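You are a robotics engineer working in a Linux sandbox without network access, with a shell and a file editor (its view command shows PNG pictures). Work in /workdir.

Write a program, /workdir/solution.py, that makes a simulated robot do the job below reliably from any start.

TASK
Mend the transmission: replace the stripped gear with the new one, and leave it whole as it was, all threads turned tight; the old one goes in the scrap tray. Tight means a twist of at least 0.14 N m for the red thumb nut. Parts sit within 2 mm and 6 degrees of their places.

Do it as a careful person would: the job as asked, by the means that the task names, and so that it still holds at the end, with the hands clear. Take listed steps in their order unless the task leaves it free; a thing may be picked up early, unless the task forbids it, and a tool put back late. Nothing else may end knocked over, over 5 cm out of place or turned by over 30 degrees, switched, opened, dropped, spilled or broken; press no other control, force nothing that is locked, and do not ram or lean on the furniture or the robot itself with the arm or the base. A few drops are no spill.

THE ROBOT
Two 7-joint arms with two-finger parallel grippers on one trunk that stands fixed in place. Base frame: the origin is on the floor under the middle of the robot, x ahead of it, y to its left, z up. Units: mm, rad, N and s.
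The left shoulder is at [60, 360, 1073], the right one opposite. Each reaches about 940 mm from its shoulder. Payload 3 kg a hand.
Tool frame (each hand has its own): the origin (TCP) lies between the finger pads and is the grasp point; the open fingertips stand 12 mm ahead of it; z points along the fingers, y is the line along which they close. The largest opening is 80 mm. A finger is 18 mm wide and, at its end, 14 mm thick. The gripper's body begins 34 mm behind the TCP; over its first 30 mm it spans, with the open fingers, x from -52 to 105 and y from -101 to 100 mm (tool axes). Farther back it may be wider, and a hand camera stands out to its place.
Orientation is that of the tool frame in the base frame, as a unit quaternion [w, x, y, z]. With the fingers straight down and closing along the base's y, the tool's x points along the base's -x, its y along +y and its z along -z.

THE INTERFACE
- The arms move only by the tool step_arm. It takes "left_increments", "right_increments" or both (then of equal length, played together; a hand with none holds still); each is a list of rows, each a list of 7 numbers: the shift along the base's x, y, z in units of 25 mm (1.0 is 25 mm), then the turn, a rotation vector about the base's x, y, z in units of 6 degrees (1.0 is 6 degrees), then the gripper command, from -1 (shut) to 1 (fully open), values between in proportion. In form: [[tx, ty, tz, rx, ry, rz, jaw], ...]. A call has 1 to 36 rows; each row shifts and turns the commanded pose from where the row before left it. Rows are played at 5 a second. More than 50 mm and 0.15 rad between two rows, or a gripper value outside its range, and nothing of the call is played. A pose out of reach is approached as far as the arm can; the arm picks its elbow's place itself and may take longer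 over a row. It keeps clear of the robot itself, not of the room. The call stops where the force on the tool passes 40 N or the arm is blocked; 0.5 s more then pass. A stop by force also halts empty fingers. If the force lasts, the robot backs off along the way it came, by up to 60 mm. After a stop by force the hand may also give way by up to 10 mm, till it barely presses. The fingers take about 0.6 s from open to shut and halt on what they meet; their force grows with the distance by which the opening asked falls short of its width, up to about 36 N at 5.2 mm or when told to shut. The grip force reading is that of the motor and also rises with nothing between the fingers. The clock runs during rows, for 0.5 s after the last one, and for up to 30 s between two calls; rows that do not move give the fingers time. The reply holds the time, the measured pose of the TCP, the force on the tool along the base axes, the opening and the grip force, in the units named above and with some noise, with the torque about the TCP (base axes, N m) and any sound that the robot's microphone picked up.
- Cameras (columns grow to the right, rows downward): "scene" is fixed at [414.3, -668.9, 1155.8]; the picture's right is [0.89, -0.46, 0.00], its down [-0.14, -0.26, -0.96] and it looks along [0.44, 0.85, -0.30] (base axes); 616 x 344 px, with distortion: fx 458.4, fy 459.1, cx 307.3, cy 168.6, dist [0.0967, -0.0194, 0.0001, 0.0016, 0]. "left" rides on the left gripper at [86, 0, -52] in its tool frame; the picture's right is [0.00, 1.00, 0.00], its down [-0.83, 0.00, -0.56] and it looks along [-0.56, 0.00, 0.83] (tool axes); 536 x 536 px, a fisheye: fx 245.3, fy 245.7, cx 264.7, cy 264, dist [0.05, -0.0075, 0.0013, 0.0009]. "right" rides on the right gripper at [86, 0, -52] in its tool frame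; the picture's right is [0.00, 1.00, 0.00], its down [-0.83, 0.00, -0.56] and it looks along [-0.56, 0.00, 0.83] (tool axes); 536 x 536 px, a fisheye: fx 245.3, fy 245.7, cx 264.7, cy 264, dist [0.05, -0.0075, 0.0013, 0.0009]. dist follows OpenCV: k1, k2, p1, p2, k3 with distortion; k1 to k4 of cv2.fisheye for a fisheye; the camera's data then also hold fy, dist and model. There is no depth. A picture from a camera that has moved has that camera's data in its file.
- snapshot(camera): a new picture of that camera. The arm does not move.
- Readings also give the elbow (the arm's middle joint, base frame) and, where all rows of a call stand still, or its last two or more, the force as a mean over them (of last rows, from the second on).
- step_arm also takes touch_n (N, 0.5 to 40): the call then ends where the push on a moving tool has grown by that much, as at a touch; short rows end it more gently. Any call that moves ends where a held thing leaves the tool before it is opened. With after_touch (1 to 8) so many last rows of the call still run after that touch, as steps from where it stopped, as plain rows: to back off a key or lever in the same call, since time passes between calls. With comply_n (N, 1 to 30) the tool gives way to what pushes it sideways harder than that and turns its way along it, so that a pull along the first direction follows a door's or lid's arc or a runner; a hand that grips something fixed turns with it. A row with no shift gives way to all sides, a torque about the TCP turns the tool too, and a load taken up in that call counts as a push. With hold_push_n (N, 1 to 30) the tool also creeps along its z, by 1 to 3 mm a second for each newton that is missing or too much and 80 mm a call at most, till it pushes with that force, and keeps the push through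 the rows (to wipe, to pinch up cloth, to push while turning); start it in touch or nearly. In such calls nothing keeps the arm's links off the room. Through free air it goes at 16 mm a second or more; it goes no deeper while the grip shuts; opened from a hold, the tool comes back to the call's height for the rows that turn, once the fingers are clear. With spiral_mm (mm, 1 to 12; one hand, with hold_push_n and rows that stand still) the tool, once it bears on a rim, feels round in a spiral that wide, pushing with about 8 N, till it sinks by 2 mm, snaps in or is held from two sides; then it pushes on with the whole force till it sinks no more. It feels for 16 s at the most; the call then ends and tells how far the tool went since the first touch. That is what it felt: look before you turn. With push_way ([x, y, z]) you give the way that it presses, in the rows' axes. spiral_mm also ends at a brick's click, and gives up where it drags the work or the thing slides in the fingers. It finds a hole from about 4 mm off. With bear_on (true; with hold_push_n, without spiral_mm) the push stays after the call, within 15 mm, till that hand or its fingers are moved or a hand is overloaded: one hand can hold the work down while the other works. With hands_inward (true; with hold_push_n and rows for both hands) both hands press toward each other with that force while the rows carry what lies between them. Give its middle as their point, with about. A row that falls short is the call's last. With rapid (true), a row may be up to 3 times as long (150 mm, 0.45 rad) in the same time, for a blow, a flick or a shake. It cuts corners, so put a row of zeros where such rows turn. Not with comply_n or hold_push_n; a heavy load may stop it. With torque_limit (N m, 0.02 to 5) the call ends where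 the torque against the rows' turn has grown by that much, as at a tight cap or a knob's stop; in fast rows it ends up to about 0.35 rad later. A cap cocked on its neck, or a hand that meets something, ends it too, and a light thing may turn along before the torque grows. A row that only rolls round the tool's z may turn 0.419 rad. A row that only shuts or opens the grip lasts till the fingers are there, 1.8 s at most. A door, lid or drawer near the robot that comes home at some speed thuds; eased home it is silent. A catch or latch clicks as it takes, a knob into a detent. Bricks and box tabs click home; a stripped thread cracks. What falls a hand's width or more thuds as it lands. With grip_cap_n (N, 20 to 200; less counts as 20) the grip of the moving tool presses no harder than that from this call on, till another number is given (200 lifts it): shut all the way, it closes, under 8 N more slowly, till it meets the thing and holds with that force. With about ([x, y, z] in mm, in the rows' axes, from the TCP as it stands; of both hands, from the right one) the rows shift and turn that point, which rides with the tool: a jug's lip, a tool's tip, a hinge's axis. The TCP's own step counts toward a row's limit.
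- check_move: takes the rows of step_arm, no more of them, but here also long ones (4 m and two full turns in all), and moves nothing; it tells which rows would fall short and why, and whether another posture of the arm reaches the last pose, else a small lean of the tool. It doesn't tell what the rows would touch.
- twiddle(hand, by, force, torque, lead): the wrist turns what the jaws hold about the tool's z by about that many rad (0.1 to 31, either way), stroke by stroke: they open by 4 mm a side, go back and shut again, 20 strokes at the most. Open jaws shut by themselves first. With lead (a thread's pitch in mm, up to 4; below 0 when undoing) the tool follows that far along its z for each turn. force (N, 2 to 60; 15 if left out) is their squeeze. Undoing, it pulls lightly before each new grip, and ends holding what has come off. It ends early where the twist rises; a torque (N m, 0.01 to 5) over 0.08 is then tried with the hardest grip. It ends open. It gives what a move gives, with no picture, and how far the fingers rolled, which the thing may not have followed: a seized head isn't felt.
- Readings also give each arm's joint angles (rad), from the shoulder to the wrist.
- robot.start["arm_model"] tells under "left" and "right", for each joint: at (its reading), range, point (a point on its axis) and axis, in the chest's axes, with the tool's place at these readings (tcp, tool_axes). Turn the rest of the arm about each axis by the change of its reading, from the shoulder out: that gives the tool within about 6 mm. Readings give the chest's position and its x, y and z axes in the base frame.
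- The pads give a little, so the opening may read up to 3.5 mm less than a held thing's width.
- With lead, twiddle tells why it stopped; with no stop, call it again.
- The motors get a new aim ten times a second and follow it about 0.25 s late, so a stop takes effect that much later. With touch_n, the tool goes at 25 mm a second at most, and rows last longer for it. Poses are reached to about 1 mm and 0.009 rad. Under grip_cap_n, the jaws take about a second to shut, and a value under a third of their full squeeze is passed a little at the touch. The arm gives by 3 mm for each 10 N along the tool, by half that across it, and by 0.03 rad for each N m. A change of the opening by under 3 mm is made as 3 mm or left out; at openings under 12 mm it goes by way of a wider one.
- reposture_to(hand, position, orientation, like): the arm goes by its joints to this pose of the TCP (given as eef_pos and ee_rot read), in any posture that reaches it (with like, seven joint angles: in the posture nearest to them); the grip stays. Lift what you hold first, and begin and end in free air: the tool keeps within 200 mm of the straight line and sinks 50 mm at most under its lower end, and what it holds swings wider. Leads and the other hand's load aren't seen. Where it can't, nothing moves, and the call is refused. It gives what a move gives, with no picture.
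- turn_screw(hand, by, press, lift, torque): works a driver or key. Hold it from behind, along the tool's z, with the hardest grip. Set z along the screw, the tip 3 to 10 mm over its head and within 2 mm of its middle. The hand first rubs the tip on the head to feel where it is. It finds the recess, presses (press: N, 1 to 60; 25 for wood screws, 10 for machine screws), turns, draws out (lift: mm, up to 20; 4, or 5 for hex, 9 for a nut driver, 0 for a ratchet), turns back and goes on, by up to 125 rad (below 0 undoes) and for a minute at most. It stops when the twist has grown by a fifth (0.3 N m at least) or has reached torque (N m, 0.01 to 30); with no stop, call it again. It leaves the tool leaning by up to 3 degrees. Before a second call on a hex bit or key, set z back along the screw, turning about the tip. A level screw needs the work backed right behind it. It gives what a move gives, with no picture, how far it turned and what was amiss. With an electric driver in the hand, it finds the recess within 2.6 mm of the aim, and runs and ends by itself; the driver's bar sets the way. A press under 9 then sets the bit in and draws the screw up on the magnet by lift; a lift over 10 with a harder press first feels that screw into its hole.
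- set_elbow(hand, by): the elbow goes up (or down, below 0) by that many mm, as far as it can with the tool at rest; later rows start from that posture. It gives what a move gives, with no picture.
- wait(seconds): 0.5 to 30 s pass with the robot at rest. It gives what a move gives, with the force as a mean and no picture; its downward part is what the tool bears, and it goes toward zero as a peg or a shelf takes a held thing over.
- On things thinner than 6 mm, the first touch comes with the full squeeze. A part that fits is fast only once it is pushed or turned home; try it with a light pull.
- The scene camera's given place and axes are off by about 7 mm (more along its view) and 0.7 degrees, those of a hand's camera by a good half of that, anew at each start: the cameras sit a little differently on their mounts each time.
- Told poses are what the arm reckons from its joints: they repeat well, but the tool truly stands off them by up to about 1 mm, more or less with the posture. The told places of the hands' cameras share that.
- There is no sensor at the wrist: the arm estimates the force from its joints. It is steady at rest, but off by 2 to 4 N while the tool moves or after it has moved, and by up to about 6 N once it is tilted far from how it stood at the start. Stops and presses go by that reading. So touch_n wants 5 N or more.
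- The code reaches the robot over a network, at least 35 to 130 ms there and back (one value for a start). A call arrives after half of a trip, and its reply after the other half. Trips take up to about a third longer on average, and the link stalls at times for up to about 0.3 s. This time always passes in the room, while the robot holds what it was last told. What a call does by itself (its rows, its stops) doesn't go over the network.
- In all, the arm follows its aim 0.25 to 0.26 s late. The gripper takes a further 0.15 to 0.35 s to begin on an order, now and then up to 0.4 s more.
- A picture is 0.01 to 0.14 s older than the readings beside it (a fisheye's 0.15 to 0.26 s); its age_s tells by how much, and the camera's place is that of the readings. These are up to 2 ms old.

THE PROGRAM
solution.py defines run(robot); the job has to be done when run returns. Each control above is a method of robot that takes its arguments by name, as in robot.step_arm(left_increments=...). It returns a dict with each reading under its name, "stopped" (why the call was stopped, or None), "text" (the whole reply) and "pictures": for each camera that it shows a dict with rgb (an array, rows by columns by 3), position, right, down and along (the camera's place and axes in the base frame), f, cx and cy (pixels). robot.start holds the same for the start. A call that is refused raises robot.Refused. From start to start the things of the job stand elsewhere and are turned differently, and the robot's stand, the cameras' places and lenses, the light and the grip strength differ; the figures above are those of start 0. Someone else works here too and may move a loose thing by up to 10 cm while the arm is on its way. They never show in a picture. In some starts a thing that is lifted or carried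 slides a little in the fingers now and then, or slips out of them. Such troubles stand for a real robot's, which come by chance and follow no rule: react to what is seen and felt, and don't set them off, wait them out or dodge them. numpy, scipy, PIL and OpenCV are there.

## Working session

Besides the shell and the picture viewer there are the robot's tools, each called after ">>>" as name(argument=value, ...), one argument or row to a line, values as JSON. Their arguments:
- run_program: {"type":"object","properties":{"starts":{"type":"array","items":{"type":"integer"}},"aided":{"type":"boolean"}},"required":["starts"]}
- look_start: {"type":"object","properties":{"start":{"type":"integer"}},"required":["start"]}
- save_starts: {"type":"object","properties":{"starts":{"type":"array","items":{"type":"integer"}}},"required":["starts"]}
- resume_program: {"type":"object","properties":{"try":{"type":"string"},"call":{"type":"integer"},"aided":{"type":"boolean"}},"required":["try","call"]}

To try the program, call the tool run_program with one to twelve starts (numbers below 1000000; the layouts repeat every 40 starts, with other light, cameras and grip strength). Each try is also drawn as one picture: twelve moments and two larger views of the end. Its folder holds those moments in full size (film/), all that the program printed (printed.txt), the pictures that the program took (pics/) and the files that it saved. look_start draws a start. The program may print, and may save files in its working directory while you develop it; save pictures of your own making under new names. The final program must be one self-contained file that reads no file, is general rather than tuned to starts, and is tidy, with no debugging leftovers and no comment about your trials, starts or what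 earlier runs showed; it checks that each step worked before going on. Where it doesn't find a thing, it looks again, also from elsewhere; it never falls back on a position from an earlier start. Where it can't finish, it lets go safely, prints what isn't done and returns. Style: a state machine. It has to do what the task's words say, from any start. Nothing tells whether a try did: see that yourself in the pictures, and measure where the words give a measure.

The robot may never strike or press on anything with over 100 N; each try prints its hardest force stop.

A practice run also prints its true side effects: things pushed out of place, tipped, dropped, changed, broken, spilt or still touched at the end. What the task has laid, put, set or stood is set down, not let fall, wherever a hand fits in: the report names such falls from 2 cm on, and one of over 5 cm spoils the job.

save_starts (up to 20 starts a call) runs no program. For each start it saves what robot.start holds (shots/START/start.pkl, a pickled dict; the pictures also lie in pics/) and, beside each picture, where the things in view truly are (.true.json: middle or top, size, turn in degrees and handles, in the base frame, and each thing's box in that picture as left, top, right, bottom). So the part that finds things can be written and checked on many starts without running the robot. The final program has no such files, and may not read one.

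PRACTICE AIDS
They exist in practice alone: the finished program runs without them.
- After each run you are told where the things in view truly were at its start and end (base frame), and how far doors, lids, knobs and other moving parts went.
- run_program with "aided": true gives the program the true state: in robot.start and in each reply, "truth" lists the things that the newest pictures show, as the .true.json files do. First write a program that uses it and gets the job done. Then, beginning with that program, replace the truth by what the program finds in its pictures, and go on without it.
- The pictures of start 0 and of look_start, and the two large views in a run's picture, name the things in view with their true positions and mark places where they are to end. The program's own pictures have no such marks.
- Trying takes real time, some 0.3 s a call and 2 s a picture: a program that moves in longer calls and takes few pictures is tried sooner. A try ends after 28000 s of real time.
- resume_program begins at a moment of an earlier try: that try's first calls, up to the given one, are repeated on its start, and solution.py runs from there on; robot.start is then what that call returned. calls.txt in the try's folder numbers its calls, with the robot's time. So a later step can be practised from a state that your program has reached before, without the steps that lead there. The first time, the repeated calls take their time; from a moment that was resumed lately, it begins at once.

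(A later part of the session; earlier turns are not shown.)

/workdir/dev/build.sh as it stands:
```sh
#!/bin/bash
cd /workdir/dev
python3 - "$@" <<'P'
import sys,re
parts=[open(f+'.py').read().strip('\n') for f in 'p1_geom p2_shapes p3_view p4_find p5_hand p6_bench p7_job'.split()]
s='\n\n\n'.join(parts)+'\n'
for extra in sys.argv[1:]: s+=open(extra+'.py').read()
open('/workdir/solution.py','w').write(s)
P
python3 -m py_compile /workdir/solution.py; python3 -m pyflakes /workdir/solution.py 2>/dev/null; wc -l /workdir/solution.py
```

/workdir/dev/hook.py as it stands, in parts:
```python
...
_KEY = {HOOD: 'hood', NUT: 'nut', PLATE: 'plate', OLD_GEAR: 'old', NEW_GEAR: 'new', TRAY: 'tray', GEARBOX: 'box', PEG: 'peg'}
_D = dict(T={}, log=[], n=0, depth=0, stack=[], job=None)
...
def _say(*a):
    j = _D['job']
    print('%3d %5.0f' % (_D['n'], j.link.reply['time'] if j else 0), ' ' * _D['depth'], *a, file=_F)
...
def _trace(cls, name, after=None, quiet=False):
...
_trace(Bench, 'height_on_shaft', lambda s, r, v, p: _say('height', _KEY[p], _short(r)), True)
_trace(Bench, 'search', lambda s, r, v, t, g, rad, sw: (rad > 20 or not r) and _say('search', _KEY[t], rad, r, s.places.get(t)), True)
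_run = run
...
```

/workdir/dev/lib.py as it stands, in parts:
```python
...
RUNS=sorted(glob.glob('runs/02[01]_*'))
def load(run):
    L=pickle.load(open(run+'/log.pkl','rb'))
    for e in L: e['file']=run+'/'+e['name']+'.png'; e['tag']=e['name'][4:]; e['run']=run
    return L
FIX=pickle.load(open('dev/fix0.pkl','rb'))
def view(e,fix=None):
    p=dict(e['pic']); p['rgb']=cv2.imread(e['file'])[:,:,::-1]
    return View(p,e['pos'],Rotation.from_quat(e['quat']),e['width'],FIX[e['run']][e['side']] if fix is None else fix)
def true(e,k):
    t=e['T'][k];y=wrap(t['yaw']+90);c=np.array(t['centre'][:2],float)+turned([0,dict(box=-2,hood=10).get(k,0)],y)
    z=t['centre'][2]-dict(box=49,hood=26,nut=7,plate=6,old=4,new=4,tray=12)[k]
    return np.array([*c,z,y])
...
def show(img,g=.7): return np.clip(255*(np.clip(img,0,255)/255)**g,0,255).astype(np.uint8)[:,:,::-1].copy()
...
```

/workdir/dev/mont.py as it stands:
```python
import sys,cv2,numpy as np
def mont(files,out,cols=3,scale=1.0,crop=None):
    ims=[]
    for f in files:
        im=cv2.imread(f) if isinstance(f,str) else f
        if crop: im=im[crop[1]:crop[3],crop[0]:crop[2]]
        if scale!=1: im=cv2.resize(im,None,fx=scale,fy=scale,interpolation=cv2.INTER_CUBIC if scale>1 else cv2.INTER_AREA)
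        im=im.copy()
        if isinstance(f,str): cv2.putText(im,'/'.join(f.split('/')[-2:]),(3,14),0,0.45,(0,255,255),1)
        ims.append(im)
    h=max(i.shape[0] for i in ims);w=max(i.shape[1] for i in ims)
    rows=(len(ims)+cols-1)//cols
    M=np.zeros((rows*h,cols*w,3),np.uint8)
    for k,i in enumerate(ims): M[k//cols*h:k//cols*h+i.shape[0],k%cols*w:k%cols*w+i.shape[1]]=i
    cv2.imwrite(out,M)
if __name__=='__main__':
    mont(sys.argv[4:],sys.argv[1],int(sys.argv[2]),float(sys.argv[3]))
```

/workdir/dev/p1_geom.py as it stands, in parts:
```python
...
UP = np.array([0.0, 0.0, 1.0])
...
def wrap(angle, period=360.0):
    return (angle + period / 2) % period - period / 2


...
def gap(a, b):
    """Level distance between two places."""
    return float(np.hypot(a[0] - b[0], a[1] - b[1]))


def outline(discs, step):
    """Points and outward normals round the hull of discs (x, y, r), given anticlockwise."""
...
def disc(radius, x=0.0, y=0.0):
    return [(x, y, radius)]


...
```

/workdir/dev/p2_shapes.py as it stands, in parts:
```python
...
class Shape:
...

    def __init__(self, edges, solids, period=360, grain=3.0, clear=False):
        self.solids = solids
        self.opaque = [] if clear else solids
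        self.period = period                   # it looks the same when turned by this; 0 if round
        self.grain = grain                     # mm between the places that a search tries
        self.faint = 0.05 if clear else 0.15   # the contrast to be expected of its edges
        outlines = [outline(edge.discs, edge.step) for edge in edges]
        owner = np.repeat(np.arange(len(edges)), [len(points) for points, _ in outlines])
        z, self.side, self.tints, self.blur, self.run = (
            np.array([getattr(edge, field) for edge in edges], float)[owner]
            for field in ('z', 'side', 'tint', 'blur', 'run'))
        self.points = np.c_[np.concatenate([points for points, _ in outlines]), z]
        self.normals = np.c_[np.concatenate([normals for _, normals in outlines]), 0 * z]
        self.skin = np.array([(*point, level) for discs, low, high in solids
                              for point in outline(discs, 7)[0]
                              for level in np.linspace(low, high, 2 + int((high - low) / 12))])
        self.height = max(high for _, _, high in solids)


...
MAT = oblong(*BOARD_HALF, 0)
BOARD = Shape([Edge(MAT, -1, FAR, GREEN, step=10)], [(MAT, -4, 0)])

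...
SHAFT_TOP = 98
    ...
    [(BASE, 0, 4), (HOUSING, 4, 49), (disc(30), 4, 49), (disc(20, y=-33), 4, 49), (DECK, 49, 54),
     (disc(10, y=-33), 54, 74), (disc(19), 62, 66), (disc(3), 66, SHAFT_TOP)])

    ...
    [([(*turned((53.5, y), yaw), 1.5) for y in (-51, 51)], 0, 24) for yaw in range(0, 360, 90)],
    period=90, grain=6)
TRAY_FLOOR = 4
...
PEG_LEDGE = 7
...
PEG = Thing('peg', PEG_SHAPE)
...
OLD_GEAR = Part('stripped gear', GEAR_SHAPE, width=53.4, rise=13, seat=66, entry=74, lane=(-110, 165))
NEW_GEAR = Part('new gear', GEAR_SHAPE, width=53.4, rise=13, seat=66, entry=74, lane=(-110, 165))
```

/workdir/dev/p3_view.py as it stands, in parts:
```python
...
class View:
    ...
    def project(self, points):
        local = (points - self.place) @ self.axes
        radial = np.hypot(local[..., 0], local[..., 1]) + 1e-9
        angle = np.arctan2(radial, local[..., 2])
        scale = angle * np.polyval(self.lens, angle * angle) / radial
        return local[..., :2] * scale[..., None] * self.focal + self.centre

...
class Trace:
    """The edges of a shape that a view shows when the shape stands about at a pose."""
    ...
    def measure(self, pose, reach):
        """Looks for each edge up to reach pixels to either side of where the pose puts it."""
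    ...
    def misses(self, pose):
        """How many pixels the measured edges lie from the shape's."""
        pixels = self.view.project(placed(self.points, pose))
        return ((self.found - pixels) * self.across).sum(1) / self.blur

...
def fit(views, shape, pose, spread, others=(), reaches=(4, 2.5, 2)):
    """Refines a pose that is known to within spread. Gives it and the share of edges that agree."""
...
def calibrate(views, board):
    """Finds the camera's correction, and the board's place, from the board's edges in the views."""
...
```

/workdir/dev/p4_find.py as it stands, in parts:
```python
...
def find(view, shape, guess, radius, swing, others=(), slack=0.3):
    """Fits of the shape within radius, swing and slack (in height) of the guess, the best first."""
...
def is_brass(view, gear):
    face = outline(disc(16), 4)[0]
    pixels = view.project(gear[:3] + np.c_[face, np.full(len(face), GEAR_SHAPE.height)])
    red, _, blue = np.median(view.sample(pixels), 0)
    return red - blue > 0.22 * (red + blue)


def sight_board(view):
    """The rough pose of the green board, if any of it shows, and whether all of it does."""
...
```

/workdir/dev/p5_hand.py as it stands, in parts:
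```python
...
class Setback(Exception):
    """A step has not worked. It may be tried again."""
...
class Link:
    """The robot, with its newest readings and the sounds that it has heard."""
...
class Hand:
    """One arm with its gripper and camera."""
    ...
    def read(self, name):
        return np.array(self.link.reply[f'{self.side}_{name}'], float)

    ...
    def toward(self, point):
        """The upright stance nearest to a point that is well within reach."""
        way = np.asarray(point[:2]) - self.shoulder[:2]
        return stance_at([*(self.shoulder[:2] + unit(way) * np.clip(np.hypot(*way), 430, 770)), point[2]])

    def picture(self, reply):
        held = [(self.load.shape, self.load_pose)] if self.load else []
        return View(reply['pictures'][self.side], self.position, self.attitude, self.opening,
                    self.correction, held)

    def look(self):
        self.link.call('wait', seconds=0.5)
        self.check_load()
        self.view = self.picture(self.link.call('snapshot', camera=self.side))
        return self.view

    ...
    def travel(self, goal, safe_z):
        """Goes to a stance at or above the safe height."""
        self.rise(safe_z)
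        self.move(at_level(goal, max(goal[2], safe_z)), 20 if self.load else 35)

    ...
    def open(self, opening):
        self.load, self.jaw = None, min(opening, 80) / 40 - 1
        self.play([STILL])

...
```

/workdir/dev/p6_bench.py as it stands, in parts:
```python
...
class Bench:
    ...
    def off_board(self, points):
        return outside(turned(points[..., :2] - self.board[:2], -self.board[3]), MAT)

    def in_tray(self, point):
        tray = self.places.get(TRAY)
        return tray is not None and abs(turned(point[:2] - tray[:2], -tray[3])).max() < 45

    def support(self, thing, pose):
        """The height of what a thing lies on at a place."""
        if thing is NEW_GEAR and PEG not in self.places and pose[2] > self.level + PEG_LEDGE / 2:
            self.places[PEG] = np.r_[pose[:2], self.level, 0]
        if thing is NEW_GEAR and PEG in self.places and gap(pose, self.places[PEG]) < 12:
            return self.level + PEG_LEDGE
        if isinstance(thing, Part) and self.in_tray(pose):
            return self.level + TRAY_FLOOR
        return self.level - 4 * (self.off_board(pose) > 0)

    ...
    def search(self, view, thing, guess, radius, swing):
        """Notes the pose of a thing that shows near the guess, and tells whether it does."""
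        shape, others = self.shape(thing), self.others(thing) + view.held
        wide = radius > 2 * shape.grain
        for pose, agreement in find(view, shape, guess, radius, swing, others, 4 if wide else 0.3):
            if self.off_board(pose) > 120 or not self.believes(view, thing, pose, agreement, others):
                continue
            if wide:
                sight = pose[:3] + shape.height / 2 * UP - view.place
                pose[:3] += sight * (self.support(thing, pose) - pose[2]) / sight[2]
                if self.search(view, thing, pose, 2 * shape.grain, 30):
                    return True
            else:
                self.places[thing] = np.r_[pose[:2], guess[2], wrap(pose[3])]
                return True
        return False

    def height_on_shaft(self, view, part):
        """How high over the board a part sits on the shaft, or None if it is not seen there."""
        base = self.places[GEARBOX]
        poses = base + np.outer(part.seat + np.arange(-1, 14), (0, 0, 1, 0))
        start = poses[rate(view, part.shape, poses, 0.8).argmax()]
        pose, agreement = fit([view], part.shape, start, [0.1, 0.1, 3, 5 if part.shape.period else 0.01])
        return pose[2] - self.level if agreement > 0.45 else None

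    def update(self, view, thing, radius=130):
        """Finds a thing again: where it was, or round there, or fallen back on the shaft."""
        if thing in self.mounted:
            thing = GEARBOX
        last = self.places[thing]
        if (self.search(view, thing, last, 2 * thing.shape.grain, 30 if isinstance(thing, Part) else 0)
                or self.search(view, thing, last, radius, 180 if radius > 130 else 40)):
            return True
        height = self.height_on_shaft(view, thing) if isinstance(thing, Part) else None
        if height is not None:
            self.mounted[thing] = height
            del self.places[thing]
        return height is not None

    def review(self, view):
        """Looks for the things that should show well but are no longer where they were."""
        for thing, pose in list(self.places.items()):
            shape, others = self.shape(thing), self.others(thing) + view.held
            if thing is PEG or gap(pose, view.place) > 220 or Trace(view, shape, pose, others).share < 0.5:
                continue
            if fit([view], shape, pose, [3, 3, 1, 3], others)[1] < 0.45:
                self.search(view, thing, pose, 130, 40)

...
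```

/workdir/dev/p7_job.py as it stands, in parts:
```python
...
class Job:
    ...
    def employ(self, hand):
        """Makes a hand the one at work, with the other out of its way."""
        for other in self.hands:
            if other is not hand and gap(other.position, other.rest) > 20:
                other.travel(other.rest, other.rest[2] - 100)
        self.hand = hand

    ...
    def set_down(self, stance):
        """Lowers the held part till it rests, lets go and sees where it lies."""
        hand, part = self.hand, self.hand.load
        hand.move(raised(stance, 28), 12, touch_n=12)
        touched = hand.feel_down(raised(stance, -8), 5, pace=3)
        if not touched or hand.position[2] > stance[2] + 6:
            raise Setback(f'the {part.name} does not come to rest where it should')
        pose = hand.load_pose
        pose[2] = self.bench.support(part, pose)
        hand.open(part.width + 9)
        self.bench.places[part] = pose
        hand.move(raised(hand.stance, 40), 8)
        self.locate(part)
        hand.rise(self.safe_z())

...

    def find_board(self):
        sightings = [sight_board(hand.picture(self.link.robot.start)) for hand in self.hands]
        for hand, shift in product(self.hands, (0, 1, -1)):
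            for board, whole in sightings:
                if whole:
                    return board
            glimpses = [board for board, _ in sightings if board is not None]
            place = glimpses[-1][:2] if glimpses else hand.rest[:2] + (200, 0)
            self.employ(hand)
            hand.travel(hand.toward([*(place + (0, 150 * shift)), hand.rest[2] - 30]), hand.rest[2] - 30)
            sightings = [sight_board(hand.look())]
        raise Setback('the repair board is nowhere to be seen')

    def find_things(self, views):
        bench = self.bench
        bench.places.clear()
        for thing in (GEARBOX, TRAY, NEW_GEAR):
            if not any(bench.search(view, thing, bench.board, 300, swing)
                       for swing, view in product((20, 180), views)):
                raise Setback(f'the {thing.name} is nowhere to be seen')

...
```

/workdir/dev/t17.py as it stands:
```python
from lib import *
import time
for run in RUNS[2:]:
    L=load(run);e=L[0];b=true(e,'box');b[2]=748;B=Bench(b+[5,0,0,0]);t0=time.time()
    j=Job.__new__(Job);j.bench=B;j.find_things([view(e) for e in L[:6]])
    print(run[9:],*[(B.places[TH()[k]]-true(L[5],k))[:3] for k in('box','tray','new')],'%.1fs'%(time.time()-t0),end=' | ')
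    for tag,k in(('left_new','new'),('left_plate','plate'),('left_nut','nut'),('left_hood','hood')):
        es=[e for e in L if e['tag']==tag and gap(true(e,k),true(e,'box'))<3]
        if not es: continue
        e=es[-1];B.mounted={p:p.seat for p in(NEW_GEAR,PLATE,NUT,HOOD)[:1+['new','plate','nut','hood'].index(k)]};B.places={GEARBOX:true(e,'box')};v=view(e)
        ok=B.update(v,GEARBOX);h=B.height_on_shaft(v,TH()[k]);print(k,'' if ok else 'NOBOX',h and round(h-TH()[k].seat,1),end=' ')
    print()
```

View /workdir/m.png

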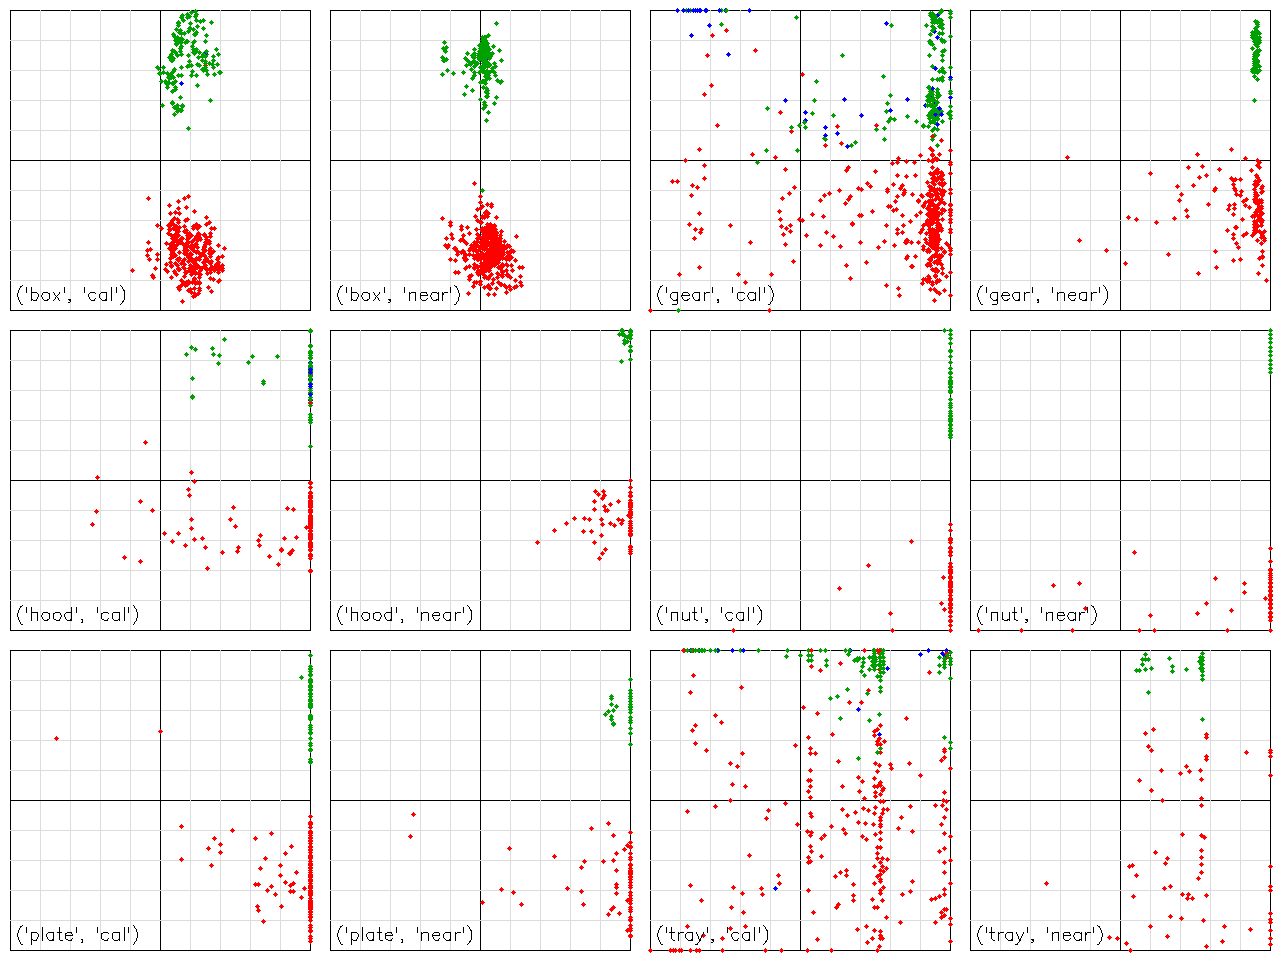

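```bash
cd /workdir/dev; python3 - <<'P'
import re
def sub(f,a,b):
    s=open(f).read(); assert s.count(a)==1,(f,a,s.count(a)); open(f,'w').write(s.replace(a,b))
sub('p2_shapes.py','''period=360, grain=3.0, clear=False):''','''period=360, grain=3.0, clear=False, sure=(0.57, 0.6)):''')
sub('p2_shapes.py','''        outlines = [outline(edge''','''        self.sure = sure                       # the shares of its edges that must agree, and must show
        outlines = [outline(edge''')
sub('p2_shapes.py','''(disc(3), 66, SHAFT_TOP)])''','''(disc(3), 66, SHAFT_TOP)],
    sure=(0.5, 0.3))''')
sub('p2_shapes.py','''period=90, grain=6)''','''period=90, grain=6, sure=(0.78, 0.4))''')
s=open('p6_bench.py').read()
a=s.index('    def support(self');b=s.index('    def height_on_shaft')
s=s[:a]+'''    def supports(self, thing, pose):
        """The heights of what a thing may lie on at a place, the likeliest first."""
        if thing is NEW_GEAR and gap(pose, self.places.get(PEG, pose)) < 12:
            return [self.level + PEG_LEDGE, self.level]
        if isinstance(thing, Part) and self.in_tray(pose):
            return [self.level + TRAY_FLOOR]
        return [self.level - 4 * (self.off_board(pose) > 0)]

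    def believes(self, view, thing, pose, agreement, others):
        share = Trace(view, self.shape(thing), pose, others).share
        if np.less((agreement, share), thing.shape.sure).any() or self.off_board(pose) > 120:
            return False
        return thing not in (OLD_GEAR, NEW_GEAR) or is_brass(view, pose) == (thing is OLD_GEAR)

    def confirm(self, view, thing, guesses, swing=30):
        """Notes the pose of a thing that shows close to one of the guesses, and tells whether it does."""
        shape, others = self.shape(thing), self.others(thing) + view.held
        fits = [find(view, shape, guess, 2 * shape.grain, swing, others)[0] for guess in guesses]
        best = np.argmax([agreement - 0.08 * rank for rank, (_, agreement) in enumerate(fits)])
        pose, agreement = fits[best]
        if not self.believes(view, thing, pose, agreement, others):
            return False
        self.places[thing] = np.r_[pose[:2], guesses[best][2], wrap(pose[3])]
        if thing is NEW_GEAR and pose[2] > self.level + PEG_LEDGE - 1:
            self.places[PEG] = np.r_[pose[:2], self.level, 0]
        return True

    def search(self, view, thing, guess, radius, swing):
        """Like confirm, for a thing that may be anywhere within the radius."""
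        shape, others = self.shape(thing), self.others(thing) + view.held
        for pose, agreement in find(view, shape, guess, radius, swing, others, slack=4):
            sight = np.r_[pose[:3] + shape.height / 2 * UP - view.place, 0]
            guesses = [pose + sight * (z - pose[2]) / sight[2] for z in self.supports(thing, pose)]
            if self.believes(view, thing, pose, agreement, others) and self.confirm(view, thing, guesses):
                return True
        return False

'''+s[b:]
open('p6_bench.py','w').write(s)
sub('p6_bench.py','''self.search(view, thing, last, 2 * thing.shape.grain, 30 if isinstance(thing, Part) else 0)''','''self.confirm(view, thing, [last], 30 if isinstance(thing, Part) else 0)''')
sub('p6_bench.py','''if thing is PEG or gap(pose, view.place) > 220 or Trace(view, shape, pose, others).share < 0.5:
                continue
            if fit([view], shape, pose, [3, 3, 1, 3], others)[1] < 0.45:''','''if thing is PEG or gap(pose, view.place) > 220 or Trace(view, shape, pose, others).share < shape.sure[1]:
                continue
            if fit([view], shape, pose, [3, 3, 1, 3], others)[1] < shape.sure[0] - 0.05:''')
sub('p7_job.py','self.bench.support(part, pose)','self.bench.supports(part, pose)[0]')
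sub('hook.py',"""_trace(Bench, 'search', lambda s, r, v, t, g, rad, sw: (rad > 20 or not r) and _say('search', _KEY[t], rad, r, s.places.get(t)), True)""",
"""_trace(Bench, 'search', lambda s, r, v, t, g, rad, sw: _say('search', _KEY[t], rad, r, s.places.get(t), 'pic', len(_D['log']) - 1), True)
_trace(Bench, 'confirm', lambda s, r, v, t, *a: r or _say('unconfirmed', _KEY[t], 'pic', len(_D['log']) - 1), True)""")
P
cd ..; time python3 dev/t17.py
```

```text
start10 [2.29 0.54 0.  ] [2.85 1.68 0.  ] [2.13 0.23 0.  ] 11.8s | new  -1.8 plate  -1.2 nut  -1.5 hood  1.0 
start11 [ 0.97 -0.84  0.  ] [1.09 0.48 0.  ] [ 1.77 -1.74  0.  ] 11.3s | new  -0.3 plate  -0.9 nut  -1.6 hood  -0.6 
start12 [-0.23 -0.64  0.  ] [0.65 1.12 0.  ] [ 2.6  -6.85 -7.  ] 11.8s | new  -1.2 plate  -1.0 nut  -1.1 
start13 [ 0.84 -0.53  0.  ] [-0.05  1.76  0.  ] [ 2.85 -2.48  0.  ] 11.7s | new  -0.7 plate  -1.0 nut  -0.8 hood  0.1 
start3 [0.64 0.05 0.  ] [0.17 1.27 0.  ] [ 4.47 -5.98 -7.  ] 11.6s | new  -0.2 plate  0.6 nut  -1.2 hood  0.1 
start31 [2.46 0.96 0.  ] [3.05 2.55 0.  ] [ 3.87 -1.7   0.  ] 11.1s | new  -0.8 
start4 [-0.08  1.4   0.  ] [-0.    2.14  0.  ] [-0.02  1.48  0.  ] 11.8s | new  -0.3 plate  -0.2 nut  -1.2 hood  -0.2 
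start5 [-0.23  1.4   0.  ] [0.1  1.81 0.  ] [ 2.64 -2.72 -7.  ] 12.2s | new  -0.3 plate  0.5 nut  -1.0 hood  -1.2 
start6 [0.6  0.66 0.  ] [-1.97  2.38  0.  ] [3.73 0.01 0.  ] 12.2s | new  -1.3 plate  -0.7 nut  -1.2 hood  0.1 
start7 [0.49 0.33 0.  ] [1.8  1.73 0.  ] [ 3.17 -5.74 -7.  ] 12.1s | new  -0.3 plate  -0.8 nut  -1.0 hood  -0.8 
start8 [ 0.29 -0.65  0.  ] [0.84 0.76 0.  ] [ 0.52 -1.87  0.  ] 11.9s | new  -0.9 plate  0.4 nut  -0.7 hood  -1.0 
start9 [1.26 0.04 0.  ] [0.9  1.36 0.  ] [ 1.37 -1.28  0.  ] 11.7s | new  -0.6 plate  -0.5 nut  -1.2 hood  -1.0 
real	2m31.818s
user	2m29.088s
sys	0m10.543s
```

```bash
cd /workdir/dev; python3 - <<'P'
def sub(f,a,b):
    s=open(f).read(); assert s.count(a)==1,(f,a,s.count(a)); open(f,'w').write(s.replace(a,b))
sub('p6_bench.py','''guesses, swing=30):
        """Notes the pose of a thing that shows close to one of the guesses, and tells whether it does."""''','''guess, swing=30):
        """Notes the pose of a thing that shows close to the guess, and tells whether it does."""''')
sub('p6_bench.py','''        fits = [find(view, shape, guess, 2 * shape.grain, swing, others)[0] for guess in guesses]
        best = np.argmax([agreement - 0.08 * rank for rank, (_, agreement) in enumerate(fits)])
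        pose, agreement = fits[best]
''','''        pose, agreement = find(view, shape, guess, 2 * shape.grain, swing, others)[0]
''')
sub('p6_bench.py','guesses[best][2]','guess[2]')
sub('p6_bench.py','''            guesses = [pose + sight * (z - pose[2]) / sight[2] for z in self.supports(thing, pose)]
            if self.believes(view, thing, pose, agreement, others) and self.confirm(view, thing, guesses):
''','''            if self.believes(view, thing, pose, agreement, others) and any(
                    self.confirm(view, thing, pose + sight * (z - pose[2]) / sight[2])
                    for z in self.supports(thing, pose)):
''')
sub('p6_bench.py','thing, [last],','thing, last,')
P
cd ..; cat > dev/t20.py <<'E'
from lib import *
ims=[]
for run in ('runs/021_start12','runs/021_start3'):
    L=load(run);p=true(L[0],'new');print(p)
    for e in [L[0],L[2]]+[[e for e in L if e['tag']==t][0] for t in('near_new','up_new')]:
        v=view(e);c=v.project((p[:3])[None])[0].astype(int);half=30 if 'cal' in e['tag'] else 70;z=200/half
        im=cv2.warpAffine(v.rgb,np.float32([[z,0,z*(half-c[0])],[0,z,z*(half-c[1])]]),(400,400),flags=cv2.INTER_CUBIC)
        ims.append(show(im*235/np.percentile(im,99)))
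mont(ims,'m.png',4)
E
python3 dev/t20.py; python3 dev/t17.py | cut -c1-80
```

```text
[ 750. -280.  755.    0.]
[ 800. -130.  755.    0.]
start10 [2.29 0.54 0.  ] [2.85 1.68 0.  ] [2.13 0.23 0.  ] 11.7s | new  -1.8 pla
start11 [ 0.97 -0.84  0.  ] [1.09 0.48 0.  ] [ 1.77 -1.74  0.  ] 11.2s | new  -0
start12 [-0.23 -0.64  0.  ] [0.65 1.12 0.  ] [-0.18 -1.89  0.  ] 11.1s | new  -1
start13 [ 0.84 -0.53  0.  ] [-0.05  1.76  0.  ] [ 2.85 -2.48  0.  ] 11.1s | new 
start3 [0.64 0.05 0.  ] [0.17 1.27 0.  ] [ 1.25 -0.96  0.  ] 11.3s | new  -0.2 p
start31 [2.46 0.96 0.  ] [3.05 2.55 0.  ] [ 3.87 -1.7   0.  ] 11.4s | new  -0.8 
start4 [-0.08  1.4   0.  ] [-0.    2.14  0.  ] [-0.02  1.48  0.  ] 11.7s | new  
start5 [-0.23  1.4   0.  ] [0.1  1.81 0.  ] [-0.35  1.67  0.  ] 11.7s | new  -0.
start6 [0.6  0.66 0.  ] [-1.97  2.38  0.  ] [3.73 0.01 0.  ] 11.7s | new  -1.3 p
start7 [0.49 0.33 0.  ] [1.8  1.73 0.  ] [ 0.38 -0.89  0.  ] 11.5s | new  -0.3 p
start8 [ 0.29 -0.65  0.  ] [0.84 0.76 0.  ] [ 0.52 -1.87  0.  ] 12.0s | new  -0.
start9 [1.26 0.04 0.  ] [0.9  1.36 0.  ] [ 1.37 -1.28  0.  ] 11.2s | new  -0.6 p
```

View /workdir/m.png

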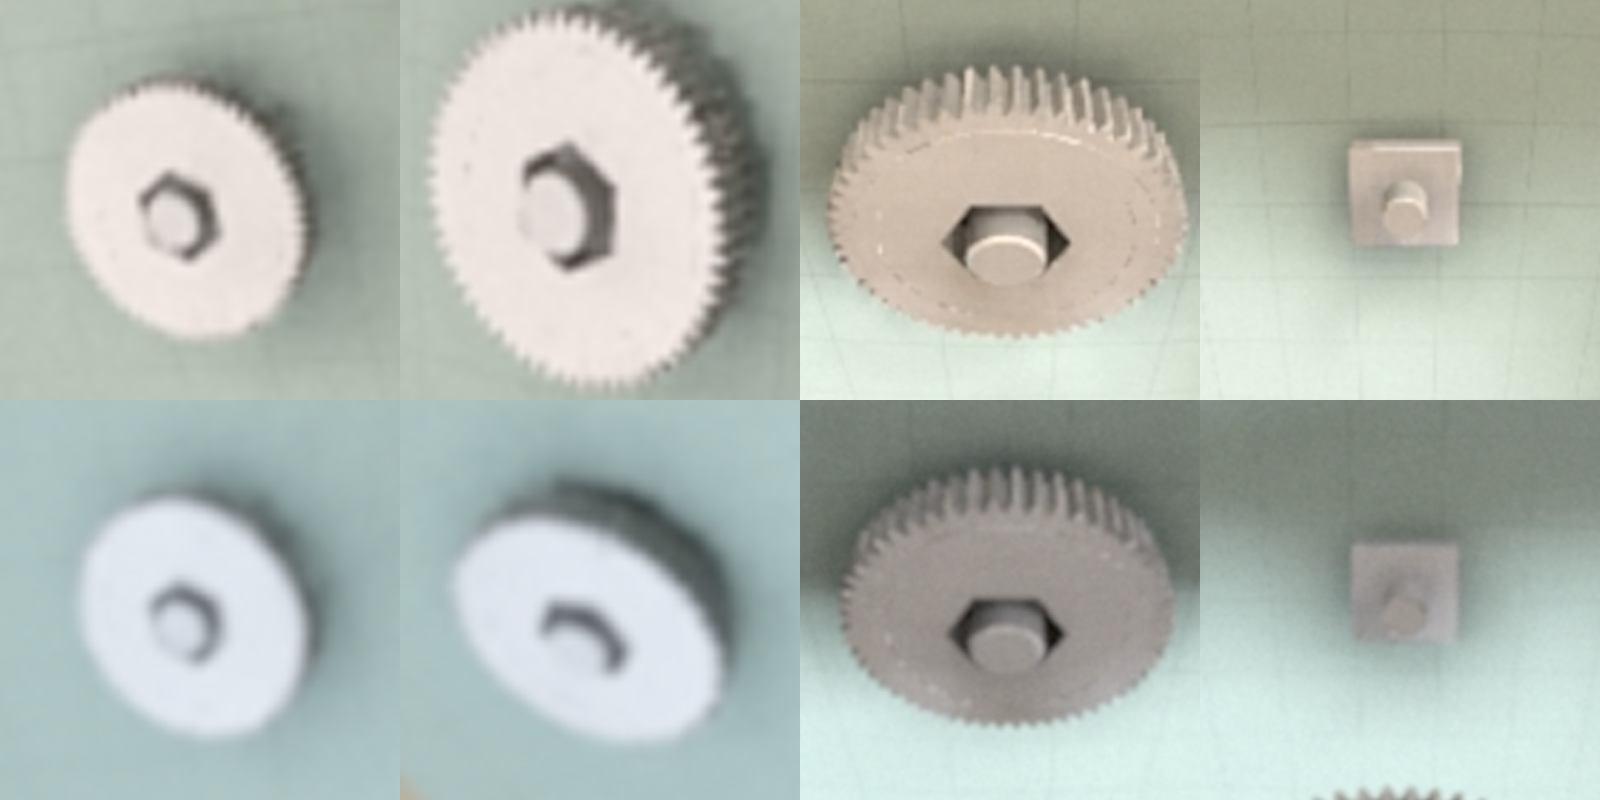

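```bash
cd /workdir/dev; sed -i 's/PEG_SHAPE = .*/PEG_SHAPE = Shape([Edge(disc(6), 19)], [(disc(20), 0, 7), (disc(6), 7, 19)], period=0)/' p2_shapes.py; ./build.sh hook
```

```text
1373 /workdir/solution.py
```

>>> run_program(
  starts=[0,4,13,7],
  aided=true,
)

```text
start 0: the program ran to its end; ended at 148 s after 101 calls; force stops 0; side effects: none; picture: runs/022_start0/film.png
truly, at the start (base frame, mm): new gear middle [800.0, -130.0, 759.0], turned -90.0 degrees; pressure plate middle [785.0, 50.0, 828.0], turned -90.0 degrees; red thumb nut middle [785.0, 50.0, 841.0], turned -90.0 degrees; clear gear hood middle [785.0, 40.0, 828.0], turned -90.0 degrees; stripped gear middle [785.0, 50.0, 818.0], turned -90.0 degrees; spur scrap top [800.0, 245.0, 752.0], turned -90.0 degrees; scrap tray middle [800.0, 245.0, 760.0], turned -90.0 degrees; transmission middle [785.0, 52.0, 797.0], turned -90.0 degrees; repair board middle [790.0, 50.0, 753.0], turned -90.0 degrees
truly, at the end (base frame, mm): new gear middle [800.0, -130.0, 759.0], turned -90.0 degrees; pressure plate middle [785.0, 50.0, 828.0], turned -90.0 degrees; red thumb nut middle [785.0, 50.0, 841.0], turned -90.0 degrees; clear gear hood middle [785.0, 40.0, 828.0], turned -90.0 degrees; stripped gear middle [785.0, 50.0, 818.0], turned -90.0 degrees; spur scrap top [800.0, 245.0, 752.0], turned -90.0 degrees
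While finding the things: the repair board is nowhere to be seen.
While finding the things: the repair board is nowhere to be seen.
While finding the things: the repair board is nowhere to be seen.
While finding the things: the repair board is nowhere to be seen.
While finding the things: the repair board is nowhere to be seen.
Not done: finding the things; taking off the hood; taking off the thumb nut; taking off the pressure plate; putting the stripped gear in the scrap tray; fitting the new gear; fitting the pressure plate; screwing on the thumb nut; tightening the thumb nut; fitting the hood; the last check.

start 4: the program ran to its end; ended at 145 s after 102 calls; force stops 0; side effects: none; picture: runs/022_start4/film.png
truly, at the start (base frame, mm): new gear middle [800.0, -230.0, 759.0], turned -90.0 degrees; pressure plate middle [785.0, -50.0, 828.0], turned -90.0 degrees; red thumb nut middle [785.0, -50.0, 841.0], turned -90.0 degrees; clear gear hood middle [785.0, -60.0, 828.0], turned -90.0 degrees; stripped gear middle [785.0, -50.0, 818.0], turned -90.0 degrees; spur scrap top [800.0, 145.0, 752.0], turned -90.0 degrees; transmission middle [785.0, -48.0, 797.0], turned -90.0 degrees; repair board middle [790.0, -50.0, 753.0], turned -90.0 degrees; scrap tray middle [800.0, 145.0, 760.0], turned -90.0 degrees
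truly, at the end (base frame, mm): new gear middle [800.0, -230.0, 759.0], turned -90.0 degrees; pressure plate middle [785.0, -50.0, 828.0], turned -90.0 degrees; red thumb nut middle [785.0, -50.0, 841.0], turned -90.0 degrees; clear gear hood middle [785.0, -60.0, 828.0], turned -90.0 degrees; stripped gear middle [785.0, -50.0, 818.0], turned -90.0 degrees; spur scrap top [800.0, 145.0, 752.0], turned -90.0 degrees
While finding the things: the repair board is nowhere to be seen.
While finding the things: the repair board is nowhere to be seen.
While finding the things: the repair board is nowhere to be seen.
While finding the things: the repair board is nowhere to be seen.
While finding the things: the repair board is nowhere to be seen.
Not done: finding the things; taking off the hood; taking off the thumb nut; taking off the pressure plate; putting the stripped gear in the scrap tray; fitting the new gear; fitting the pressure plate; screwing on the thumb nut; tightening the thumb nut; fitting the hood; the last check.

start 13: the program ran to its end; ended at 136 s after 101 calls; force stops 0; side effects: none; picture: runs/022_start13/film.png
truly, at the start (base frame, mm): new gear middle [800.0, -330.0, 759.0], turned -90.0 degrees; pressure plate middle [785.0, -150.0, 828.0], turned -90.0 degrees; red thumb nut middle [785.0, -150.0, 841.0], turned -90.0 degrees; clear gear hood middle [785.0, -160.0, 828.0], turned -90.0 degrees; stripped gear middle [785.0, -150.0, 818.0], turned -90.0 degrees; spur scrap top [800.0, 45.0, 752.0], turned -90.0 degrees; scrap tray middle [800.0, 45.0, 760.0], turned -90.0 degrees; transmission middle [785.0, -148.0, 797.0], turned -90.0 degrees
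truly, at the end (base frame, mm): new gear middle [800.0, -330.0, 759.0], turned -90.0 degrees; pressure plate middle [785.0, -150.0, 828.0], turned -90.0 degrees; red thumb nut middle [785.0, -150.0, 841.0], turned -90.0 degrees; clear gear hood middle [785.0, -160.0, 828.0], turned -90.0 degrees; stripped gear middle [785.0, -150.0, 818.0], turned -90.0 degrees; spur scrap top [800.0, 45.0, 752.0], turned -90.0 degrees
While finding the things: the repair board is nowhere to be seen.
While finding the things: the repair board is nowhere to be seen.
While finding the things: the repair board is nowhere to be seen.
While finding the things: the repair board is nowhere to be seen.
While finding the things: the repair board is nowhere to be seen.
Not done: finding the things; taking off the hood; taking off the thumb nut; taking off the pressure plate; putting the stripped gear in the scrap tray; fitting the new gear; fitting the pressure plate; screwing on the thumb nut; tightening the thumb nut; fitting the hood; the last check.

start 7: the program ran to its end; ended at 149 s after 101 calls; force stops 0; side effects: none; picture: runs/022_start7/film.png
truly, at the start (base frame, mm): new gear middle [750.0, -330.0, 759.0], turned -90.0 degrees; pressure plate middle [735.0, -150.0, 828.0], turned -90.0 degrees; red thumb nut middle [735.0, -150.0, 841.0], turned -90.0 degrees; clear gear hood middle [735.0, -160.0, 828.0], turned -90.0 degrees; stripped gear middle [735.0, -150.0, 818.0], turned -90.0 degrees; spur scrap top [750.0, 45.0, 752.0], turned -90.0 degrees; scrap tray middle [750.0, 45.0, 760.0], turned -90.0 degrees; transmission middle [735.0, -148.0, 797.0], turned -90.0 degrees; repair board middle [740.0, -150.0, 753.0], turned -90.0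 degrees
truly, at the end (base frame, mm): new gear middle [750.0, -330.0, 759.0], turned -90.0 degrees; pressure plate middle [735.0, -150.0, 828.0], turned -90.0 degrees; red thumb nut middle [735.0, -150.0, 841.0], turned -90.0 degrees; clear gear hood middle [735.0, -160.0, 828.0], turned -90.0 degrees; stripped gear middle [735.0, -150.0, 818.0], turned -90.0 degrees; spur scrap top [750.0, 45.0, 752.0], turned -90.0 degrees; transmission middle [735.0, -148.0, 797.0], turned -90.0 degrees
While finding the things: the repair board is nowhere to be seen.
While finding the things: the repair board is nowhere to be seen.
While finding the things: the repair board is nowhere to be seen.
While finding the things: the repair board is nowhere to be seen.
While finding the things: the repair board is nowhere to be seen.
Not done: finding the things; taking off the hood; taking off the thumb nut; taking off the pressure plate; putting the stripped gear in the scrap tray; fitting the new gear; fitting the pressure plate; screwing on the thumb nut; tightening the thumb nut; fitting the hood; the last check.
```

```bash
cd /workdir; cat dev/t14.py; head -20 runs/022_start0/log.txt; cat > dev/t21.py <<'E'
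from lib import *
class R: pass
for n in (0,4):
    r=R();r.start=pickle.load(open('shots/%d/start.pkl'%n,'rb'));l=Link(r)
    for s in('right','left'):
        h=Hand(l,s);v=h.picture(r.start);print(sight_board(v),h.stance,h.rest,h.shoulder)
E
python3 dev/t21.py
```

```text
from lib import *
import json
for i in range(40):
    s=pickle.load(open(f'shots/{i}/start.pkl','rb'));out=[]
    T={t['name']:t for f in glob.glob(f'shots/{i}/pics/*.true.json') for t in json.load(open(f))['things']}
    B=[np.array(T[k]['centre'][:2])+d for k,d in(('repair board',(0,0)),('transmission',(5,-2)),('new gear',(-10,180)),('scrap tray',(-10,-195))) if k in T]
    if not B: print(i,'no truth',list(T));B=[np.zeros(2)]
    for side in('left','right'):
        v=View(s['pictures'][side],np.array(s[side+'_eef_pos']),Rotation.from_quat(np.roll(s[side+'_ee_rot'],-1)),80,np.zeros(6))
        p,ok=sight_board(v);out+=[ok,None if p is None else np.round(p-[*B[0],748,0]).astype(int)]
    print(i,*out,end=' | ' if i%2==0 else '\n')
  0     0  > survey
 20    28   !! SETBACK the repair board is nowhere to be seen | hand [ 709.9  -53.6 1043.2    0.     0. ] | None
 20    28  > recover
 20    28  > survey
 40    58   !! SETBACK the repair board is nowhere to be seen | hand [ 710.5  -53.5 1044.1    0.     0. ] | None
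 40    58  > recover
 40    58  > survey
 60    87   !! SETBACK the repair board is nowhere to be seen | hand [ 708.9  -53.3 1043.4    0.     0. ] | None
 60    87  > recover
 60    87  > survey
 80   116   !! SETBACK the repair board is nowhere to be seen | hand [ 709.8  -54.4 1043.4    0.     0. ] | None
 80   116  > recover
 80   116  > survey
100   145   !! SETBACK the repair board is nowhere to be seen | hand [ 709.4  -52.1 1043.4    0.     0. ] | None
100   145  > recover
101   148  END cpu 2 {'new': array([  15., -180.,    7.,    0.]), 'plate': array([ 0.,  0., 74.,  0.]), 'nut': array([ 0.,  0., 86.,  0.]), 'hood': array([ 0.,  0., 54.,  0.]), 'old': array([ 0.,  0., 66.,  0.]), 'box': array([0., 0., 0., 0.]), 'tray': array([ 15., 195.,   0.,   0.])} [785.  50. 748.   0.]
(array([786.48,  46.21, 749.33,  -0.64]), False) [ 488.2 -208.6 1048.1    0.     0. ] [ 430.  -280.1 1073.1    0.     0. ] [  60.  -360.1 1073.1]
(array([789.63,  45.68, 739.79,   0.03]), False) [ 615.7  288.9 1063.8   -0.     0. ] [ 430.   279.9 1073.1    0.     0. ] [  60.   359.9 1073.1]
(array([792.06, -44.71, 748.06,  -0.55]), False) [ 578.7 -285.8 1013.6    0.     0. ] [ 430. -280. 1073.    0.    0.] [  60. -360. 1073.]
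(array([790.31, -53.64, 751.21,  -0.34]), False) [ 499.7   179.6  1058.     -0.11    0.  ] [ 430.  280. 1073.    0.    0.] [  60.  360. 1073.]
```

```bash
cd /workdir; cat > dev/t21.py <<'E'
from lib import *
class R: pass
for n in range(0,40,3):
    r=R();r.start=pickle.load(open('shots/%d/start.pkl'%n,'rb'));l=Link(r)
    for s in('right','left'):
        h=Hand(l,s);v=h.picture(r.start);p,ok=sight_board(v)
        q,a=fit([v],BOARD,p,[20,20,20,3],reaches=(3,));t=Trace(v,BOARD,q);t.measure(q,3)
        print(n,s,p,ok,round(a,2),len(t.index),np.percentile(t.strength,[10,50,90]),np.percentile(abs(t.misses(q)),[10,50,90]))
E
python3 dev/t21.py
```

```text
Traceback (most recent call last):
  File "/workdir/dev/t21.py", line 8, in <module>
    print(n,s,p,ok,round(a,2),len(t.index),np.percentile(t.strength,[10,50,90]),np.percentile(abs(t.misses(q)),[10,50,90]))
                                           ~~~~~~~~~~~~~^^^^^^^^^^^^^^^^^^^^^^^
IndexError: index -1 is out of bounds for axis 0 with size 0
```

```bash
cd /workdir; sed -i 's/\[(MAT, -4, 0)\])/[(MAT, -4, -1)])/' dev/p2_shapes.py; python3 dev/t21.py | head -30; cat > dev/t22.py <<'E'
from lib import *
for run in RUNS[2:8]:
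    L=load(run);b=true(L[0],'box');b[2]=748
    print(run,calibrate([view(e,np.zeros(6)) for e in L[:6]],b+[9,-4,0,.5]),FIX[run][L[0]['side']])
E
python3 dev/t22.py
```

```text
0 right [786.84  46.83 750.83  -0.54] True 0.81 69 [0. 1. 1.] [0.02 0.06 2.81]
0 left [786.58  46.16 744.5   -0.02] True 1.0 116 [1. 1. 1.] [0.02 0.1  0.24]
3 right [791.95  45.88 741.39   0.68] True 0.86 86 [0. 1. 1.] [0.02 0.11 7.  ]
3 left [789.78  44.29 743.4    0.15] True 1.0 116 [1. 1. 1.] [0.01 0.07 0.16]
6 right [784.86 -48.64 740.86   0.73] True 0.83 99 [0. 1. 1.] [0.02 0.16 6.2 ]
6 left [795.01 -47.49 751.08  -0.08] True 1.0 103 [1. 1. 1.] [0.02 0.08 0.18]
9 right [734.82 -56.75 748.22   0.05] True 0.88 102 [0.01 1.   1.  ] [0.02 0.09 5.62]
9 left [737.56 -56.91 749.25   0.52] True 1.0 86 [1. 1. 1.] [0.02 0.08 0.22]
12 right [737.5  -99.33 750.22  -0.29] True 0.86 86 [0. 1. 1.] [0.02 0.08 6.19]
12 left [ 734.15 -102.89  747.07    0.22] True 1.0 116 [1. 1. 1.] [0.03 0.1  0.37]
15 right [742.89   5.23 750.66  -0.56] True 0.79 67 [0. 1. 1.] [0.01 0.06 1.48]
15 left [745.45  -5.83 736.17   0.04] True 1.0 106 [1. 1. 1.] [0.02 0.06 0.2 ]
18 right [742.25 -45.26 742.07   0.06] True 0.86 86 [0. 1. 1.] [0.01 0.05 2.67]
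18 left [743.1  -48.97 741.02   0.12] True 1.0 86 [1. 1. 1.] [0.01 0.05 0.13]
21 right [733.16 -54.49 746.18   0.12] True 0.82 86 [0. 1. 1.] [0.02 0.07 7.  ]
21 left [744.02 -49.32 747.61  -0.67] True 1.0 116 [1. 1. 1.] [0.04 0.16 0.38]
24 right [741.9  -53.   749.16   0.34] True 0.82 73 [0. 1. 1.] [0.02 0.11 2.02]
24 left [743.99 -48.9  747.05  -0.16] True 1.0 116 [1. 1. 1.] [0.01 0.05 0.19]
27 right [ 788.23 -102.03  742.     -0.12] True 0.87 100 [0. 1. 1.] [0.02 0.11 6.31]
27 left [790.57 -97.89 750.01   0.14] True 1.0 103 [1. 1. 1.] [0.01 0.06 0.13]
30 right [ 738.4  -100.02  741.76   -0.49] True 0.9 116 [0.87 1.   1.  ] [0.03 0.17 0.73]
30 left [ 742.39 -102.49  741.87    0.22] True 1.0 86 [1. 1. 1.] [0.01 0.06 0.14]
33 right [735.88 -99.09 746.22  -0.44] True 0.89 116 [0.55 1.   1.  ] [0.02 0.11 1.11]
33 left [743.33 -94.82 741.59  -0.54] True 0.97 105 [1. 1. 1.] [0.03 0.12 0.29]
36 right [740.17   5.27 753.28   0.36] True 0.89 115 [0.7 1.  1. ] [0.02 0.09 2.72]
36 left [744.06  -6.23 742.84  -0.21] True 1.0 116 [1. 1. 1.] [0.01 0.08 0.19]
39 right [738.07 -57.45 747.21   0.56] True 0.9 116 [0.36 1.   1.  ] [0.01 0.1  1.51]
39 left [741.42 -48.91 743.83  -0.19] True 0.99 86 [1. 1. 1.] [0.02 0.11 0.29]
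runs/021_start10 (array([-2.58, -2.17, -5.6 ,  0.02,  0.19,  0.12]), array([741.06, -98.59, 748.  ,  -0.17]), 0.8943488943488943) [-2.58 -2.17 -5.6   0.02  0.19  0.12]
runs/021_start11 (array([ 2.13,  2.32,  1.27,  0.24, -0.09, -0.08]), array([ 740.3 , -100.24,  748.  ,    0.06]), 0.928391959798995) [ 2.13  2.33  1.27  0.24 -0.09 -0.08]
runs/021_start12 (array([ 2.28, -1.08,  4.36, -0.08, -0.05, -0.03]), array([ 739.08, -100.29,  748.  ,   -0.16]), 0.9165613147914032) [ 2.28 -1.08  4.36 -0.08 -0.05 -0.03]
runs/021_start13 (array([-1.12, -0.8 , -7.84, -0.08, -0.22, -0.15]), array([ 789.84, -150.63,  748.  ,    0.25]), 0.8094660194174758) [-1.12 -0.8  -7.84 -0.08 -0.22 -0.15]
runs/021_start3 (array([ 4.08,  1.66, -4.66, -0.15,  0.17,  0.11]), array([790.62,  50.24, 748.  ,   0.15]), 0.9335839598997494) [ 4.08  1.66 -4.67 -0.15  0.17  0.11]
runs/021_start31 (array([-0.17, -3.48,  3.91,  0.13,  0.27,  0.19]), array([740.34,  51.96, 748.  ,   0.22]), 0.7097591888466414) [-0.18 -3.48  3.91  0.13  0.27  0.19]
```

```bash
cd /workdir/dev; cat > ed.py <<'P'
import os; os.chdir('/workdir/dev')
def sub(f,a,b):
    s=open(f).read(); assert s.count(a)==1,(f,a,s.count(a)); open(f,'w').write(s.replace(a,b))
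def swap(f,start,end,new):
    s=open(f).read(); a=s.index(start); b=s.index(end,a+1) if end else len(s); open(f,'w').write(s[:a]+new+s[b:])
P
python3 - <<'P'
from ed import *
swap('p7_job.py','    def find_board','    def find_things','''    def find_board(self):
        sightings = [sight_board(hand.picture(self.link.robot.start)) for hand in self.hands]
        lookouts = list(product(self.hands, (0, 150, -150)))
        while not any(whole for _, whole in sightings):
            if not lookouts:
                raise Setback('the repair board is nowhere to be seen')
            hand, aside = lookouts.pop(0)
            glimpses = [board[:2] for board, _ in sightings if board is not None]
            x, y = glimpses[-1] if glimpses else hand.rest[:2] + (200, 0)
            self.employ(hand)
            hand.travel(hand.toward([x, y + aside, hand.rest[2] - 30]), hand.rest[2] - 30)
            sightings.append(sight_board(hand.look()))
        return next(board for board, whole in sightings if whole)

''')
P
./build.sh hook
```

```text
1374 /workdir/solution.py
```

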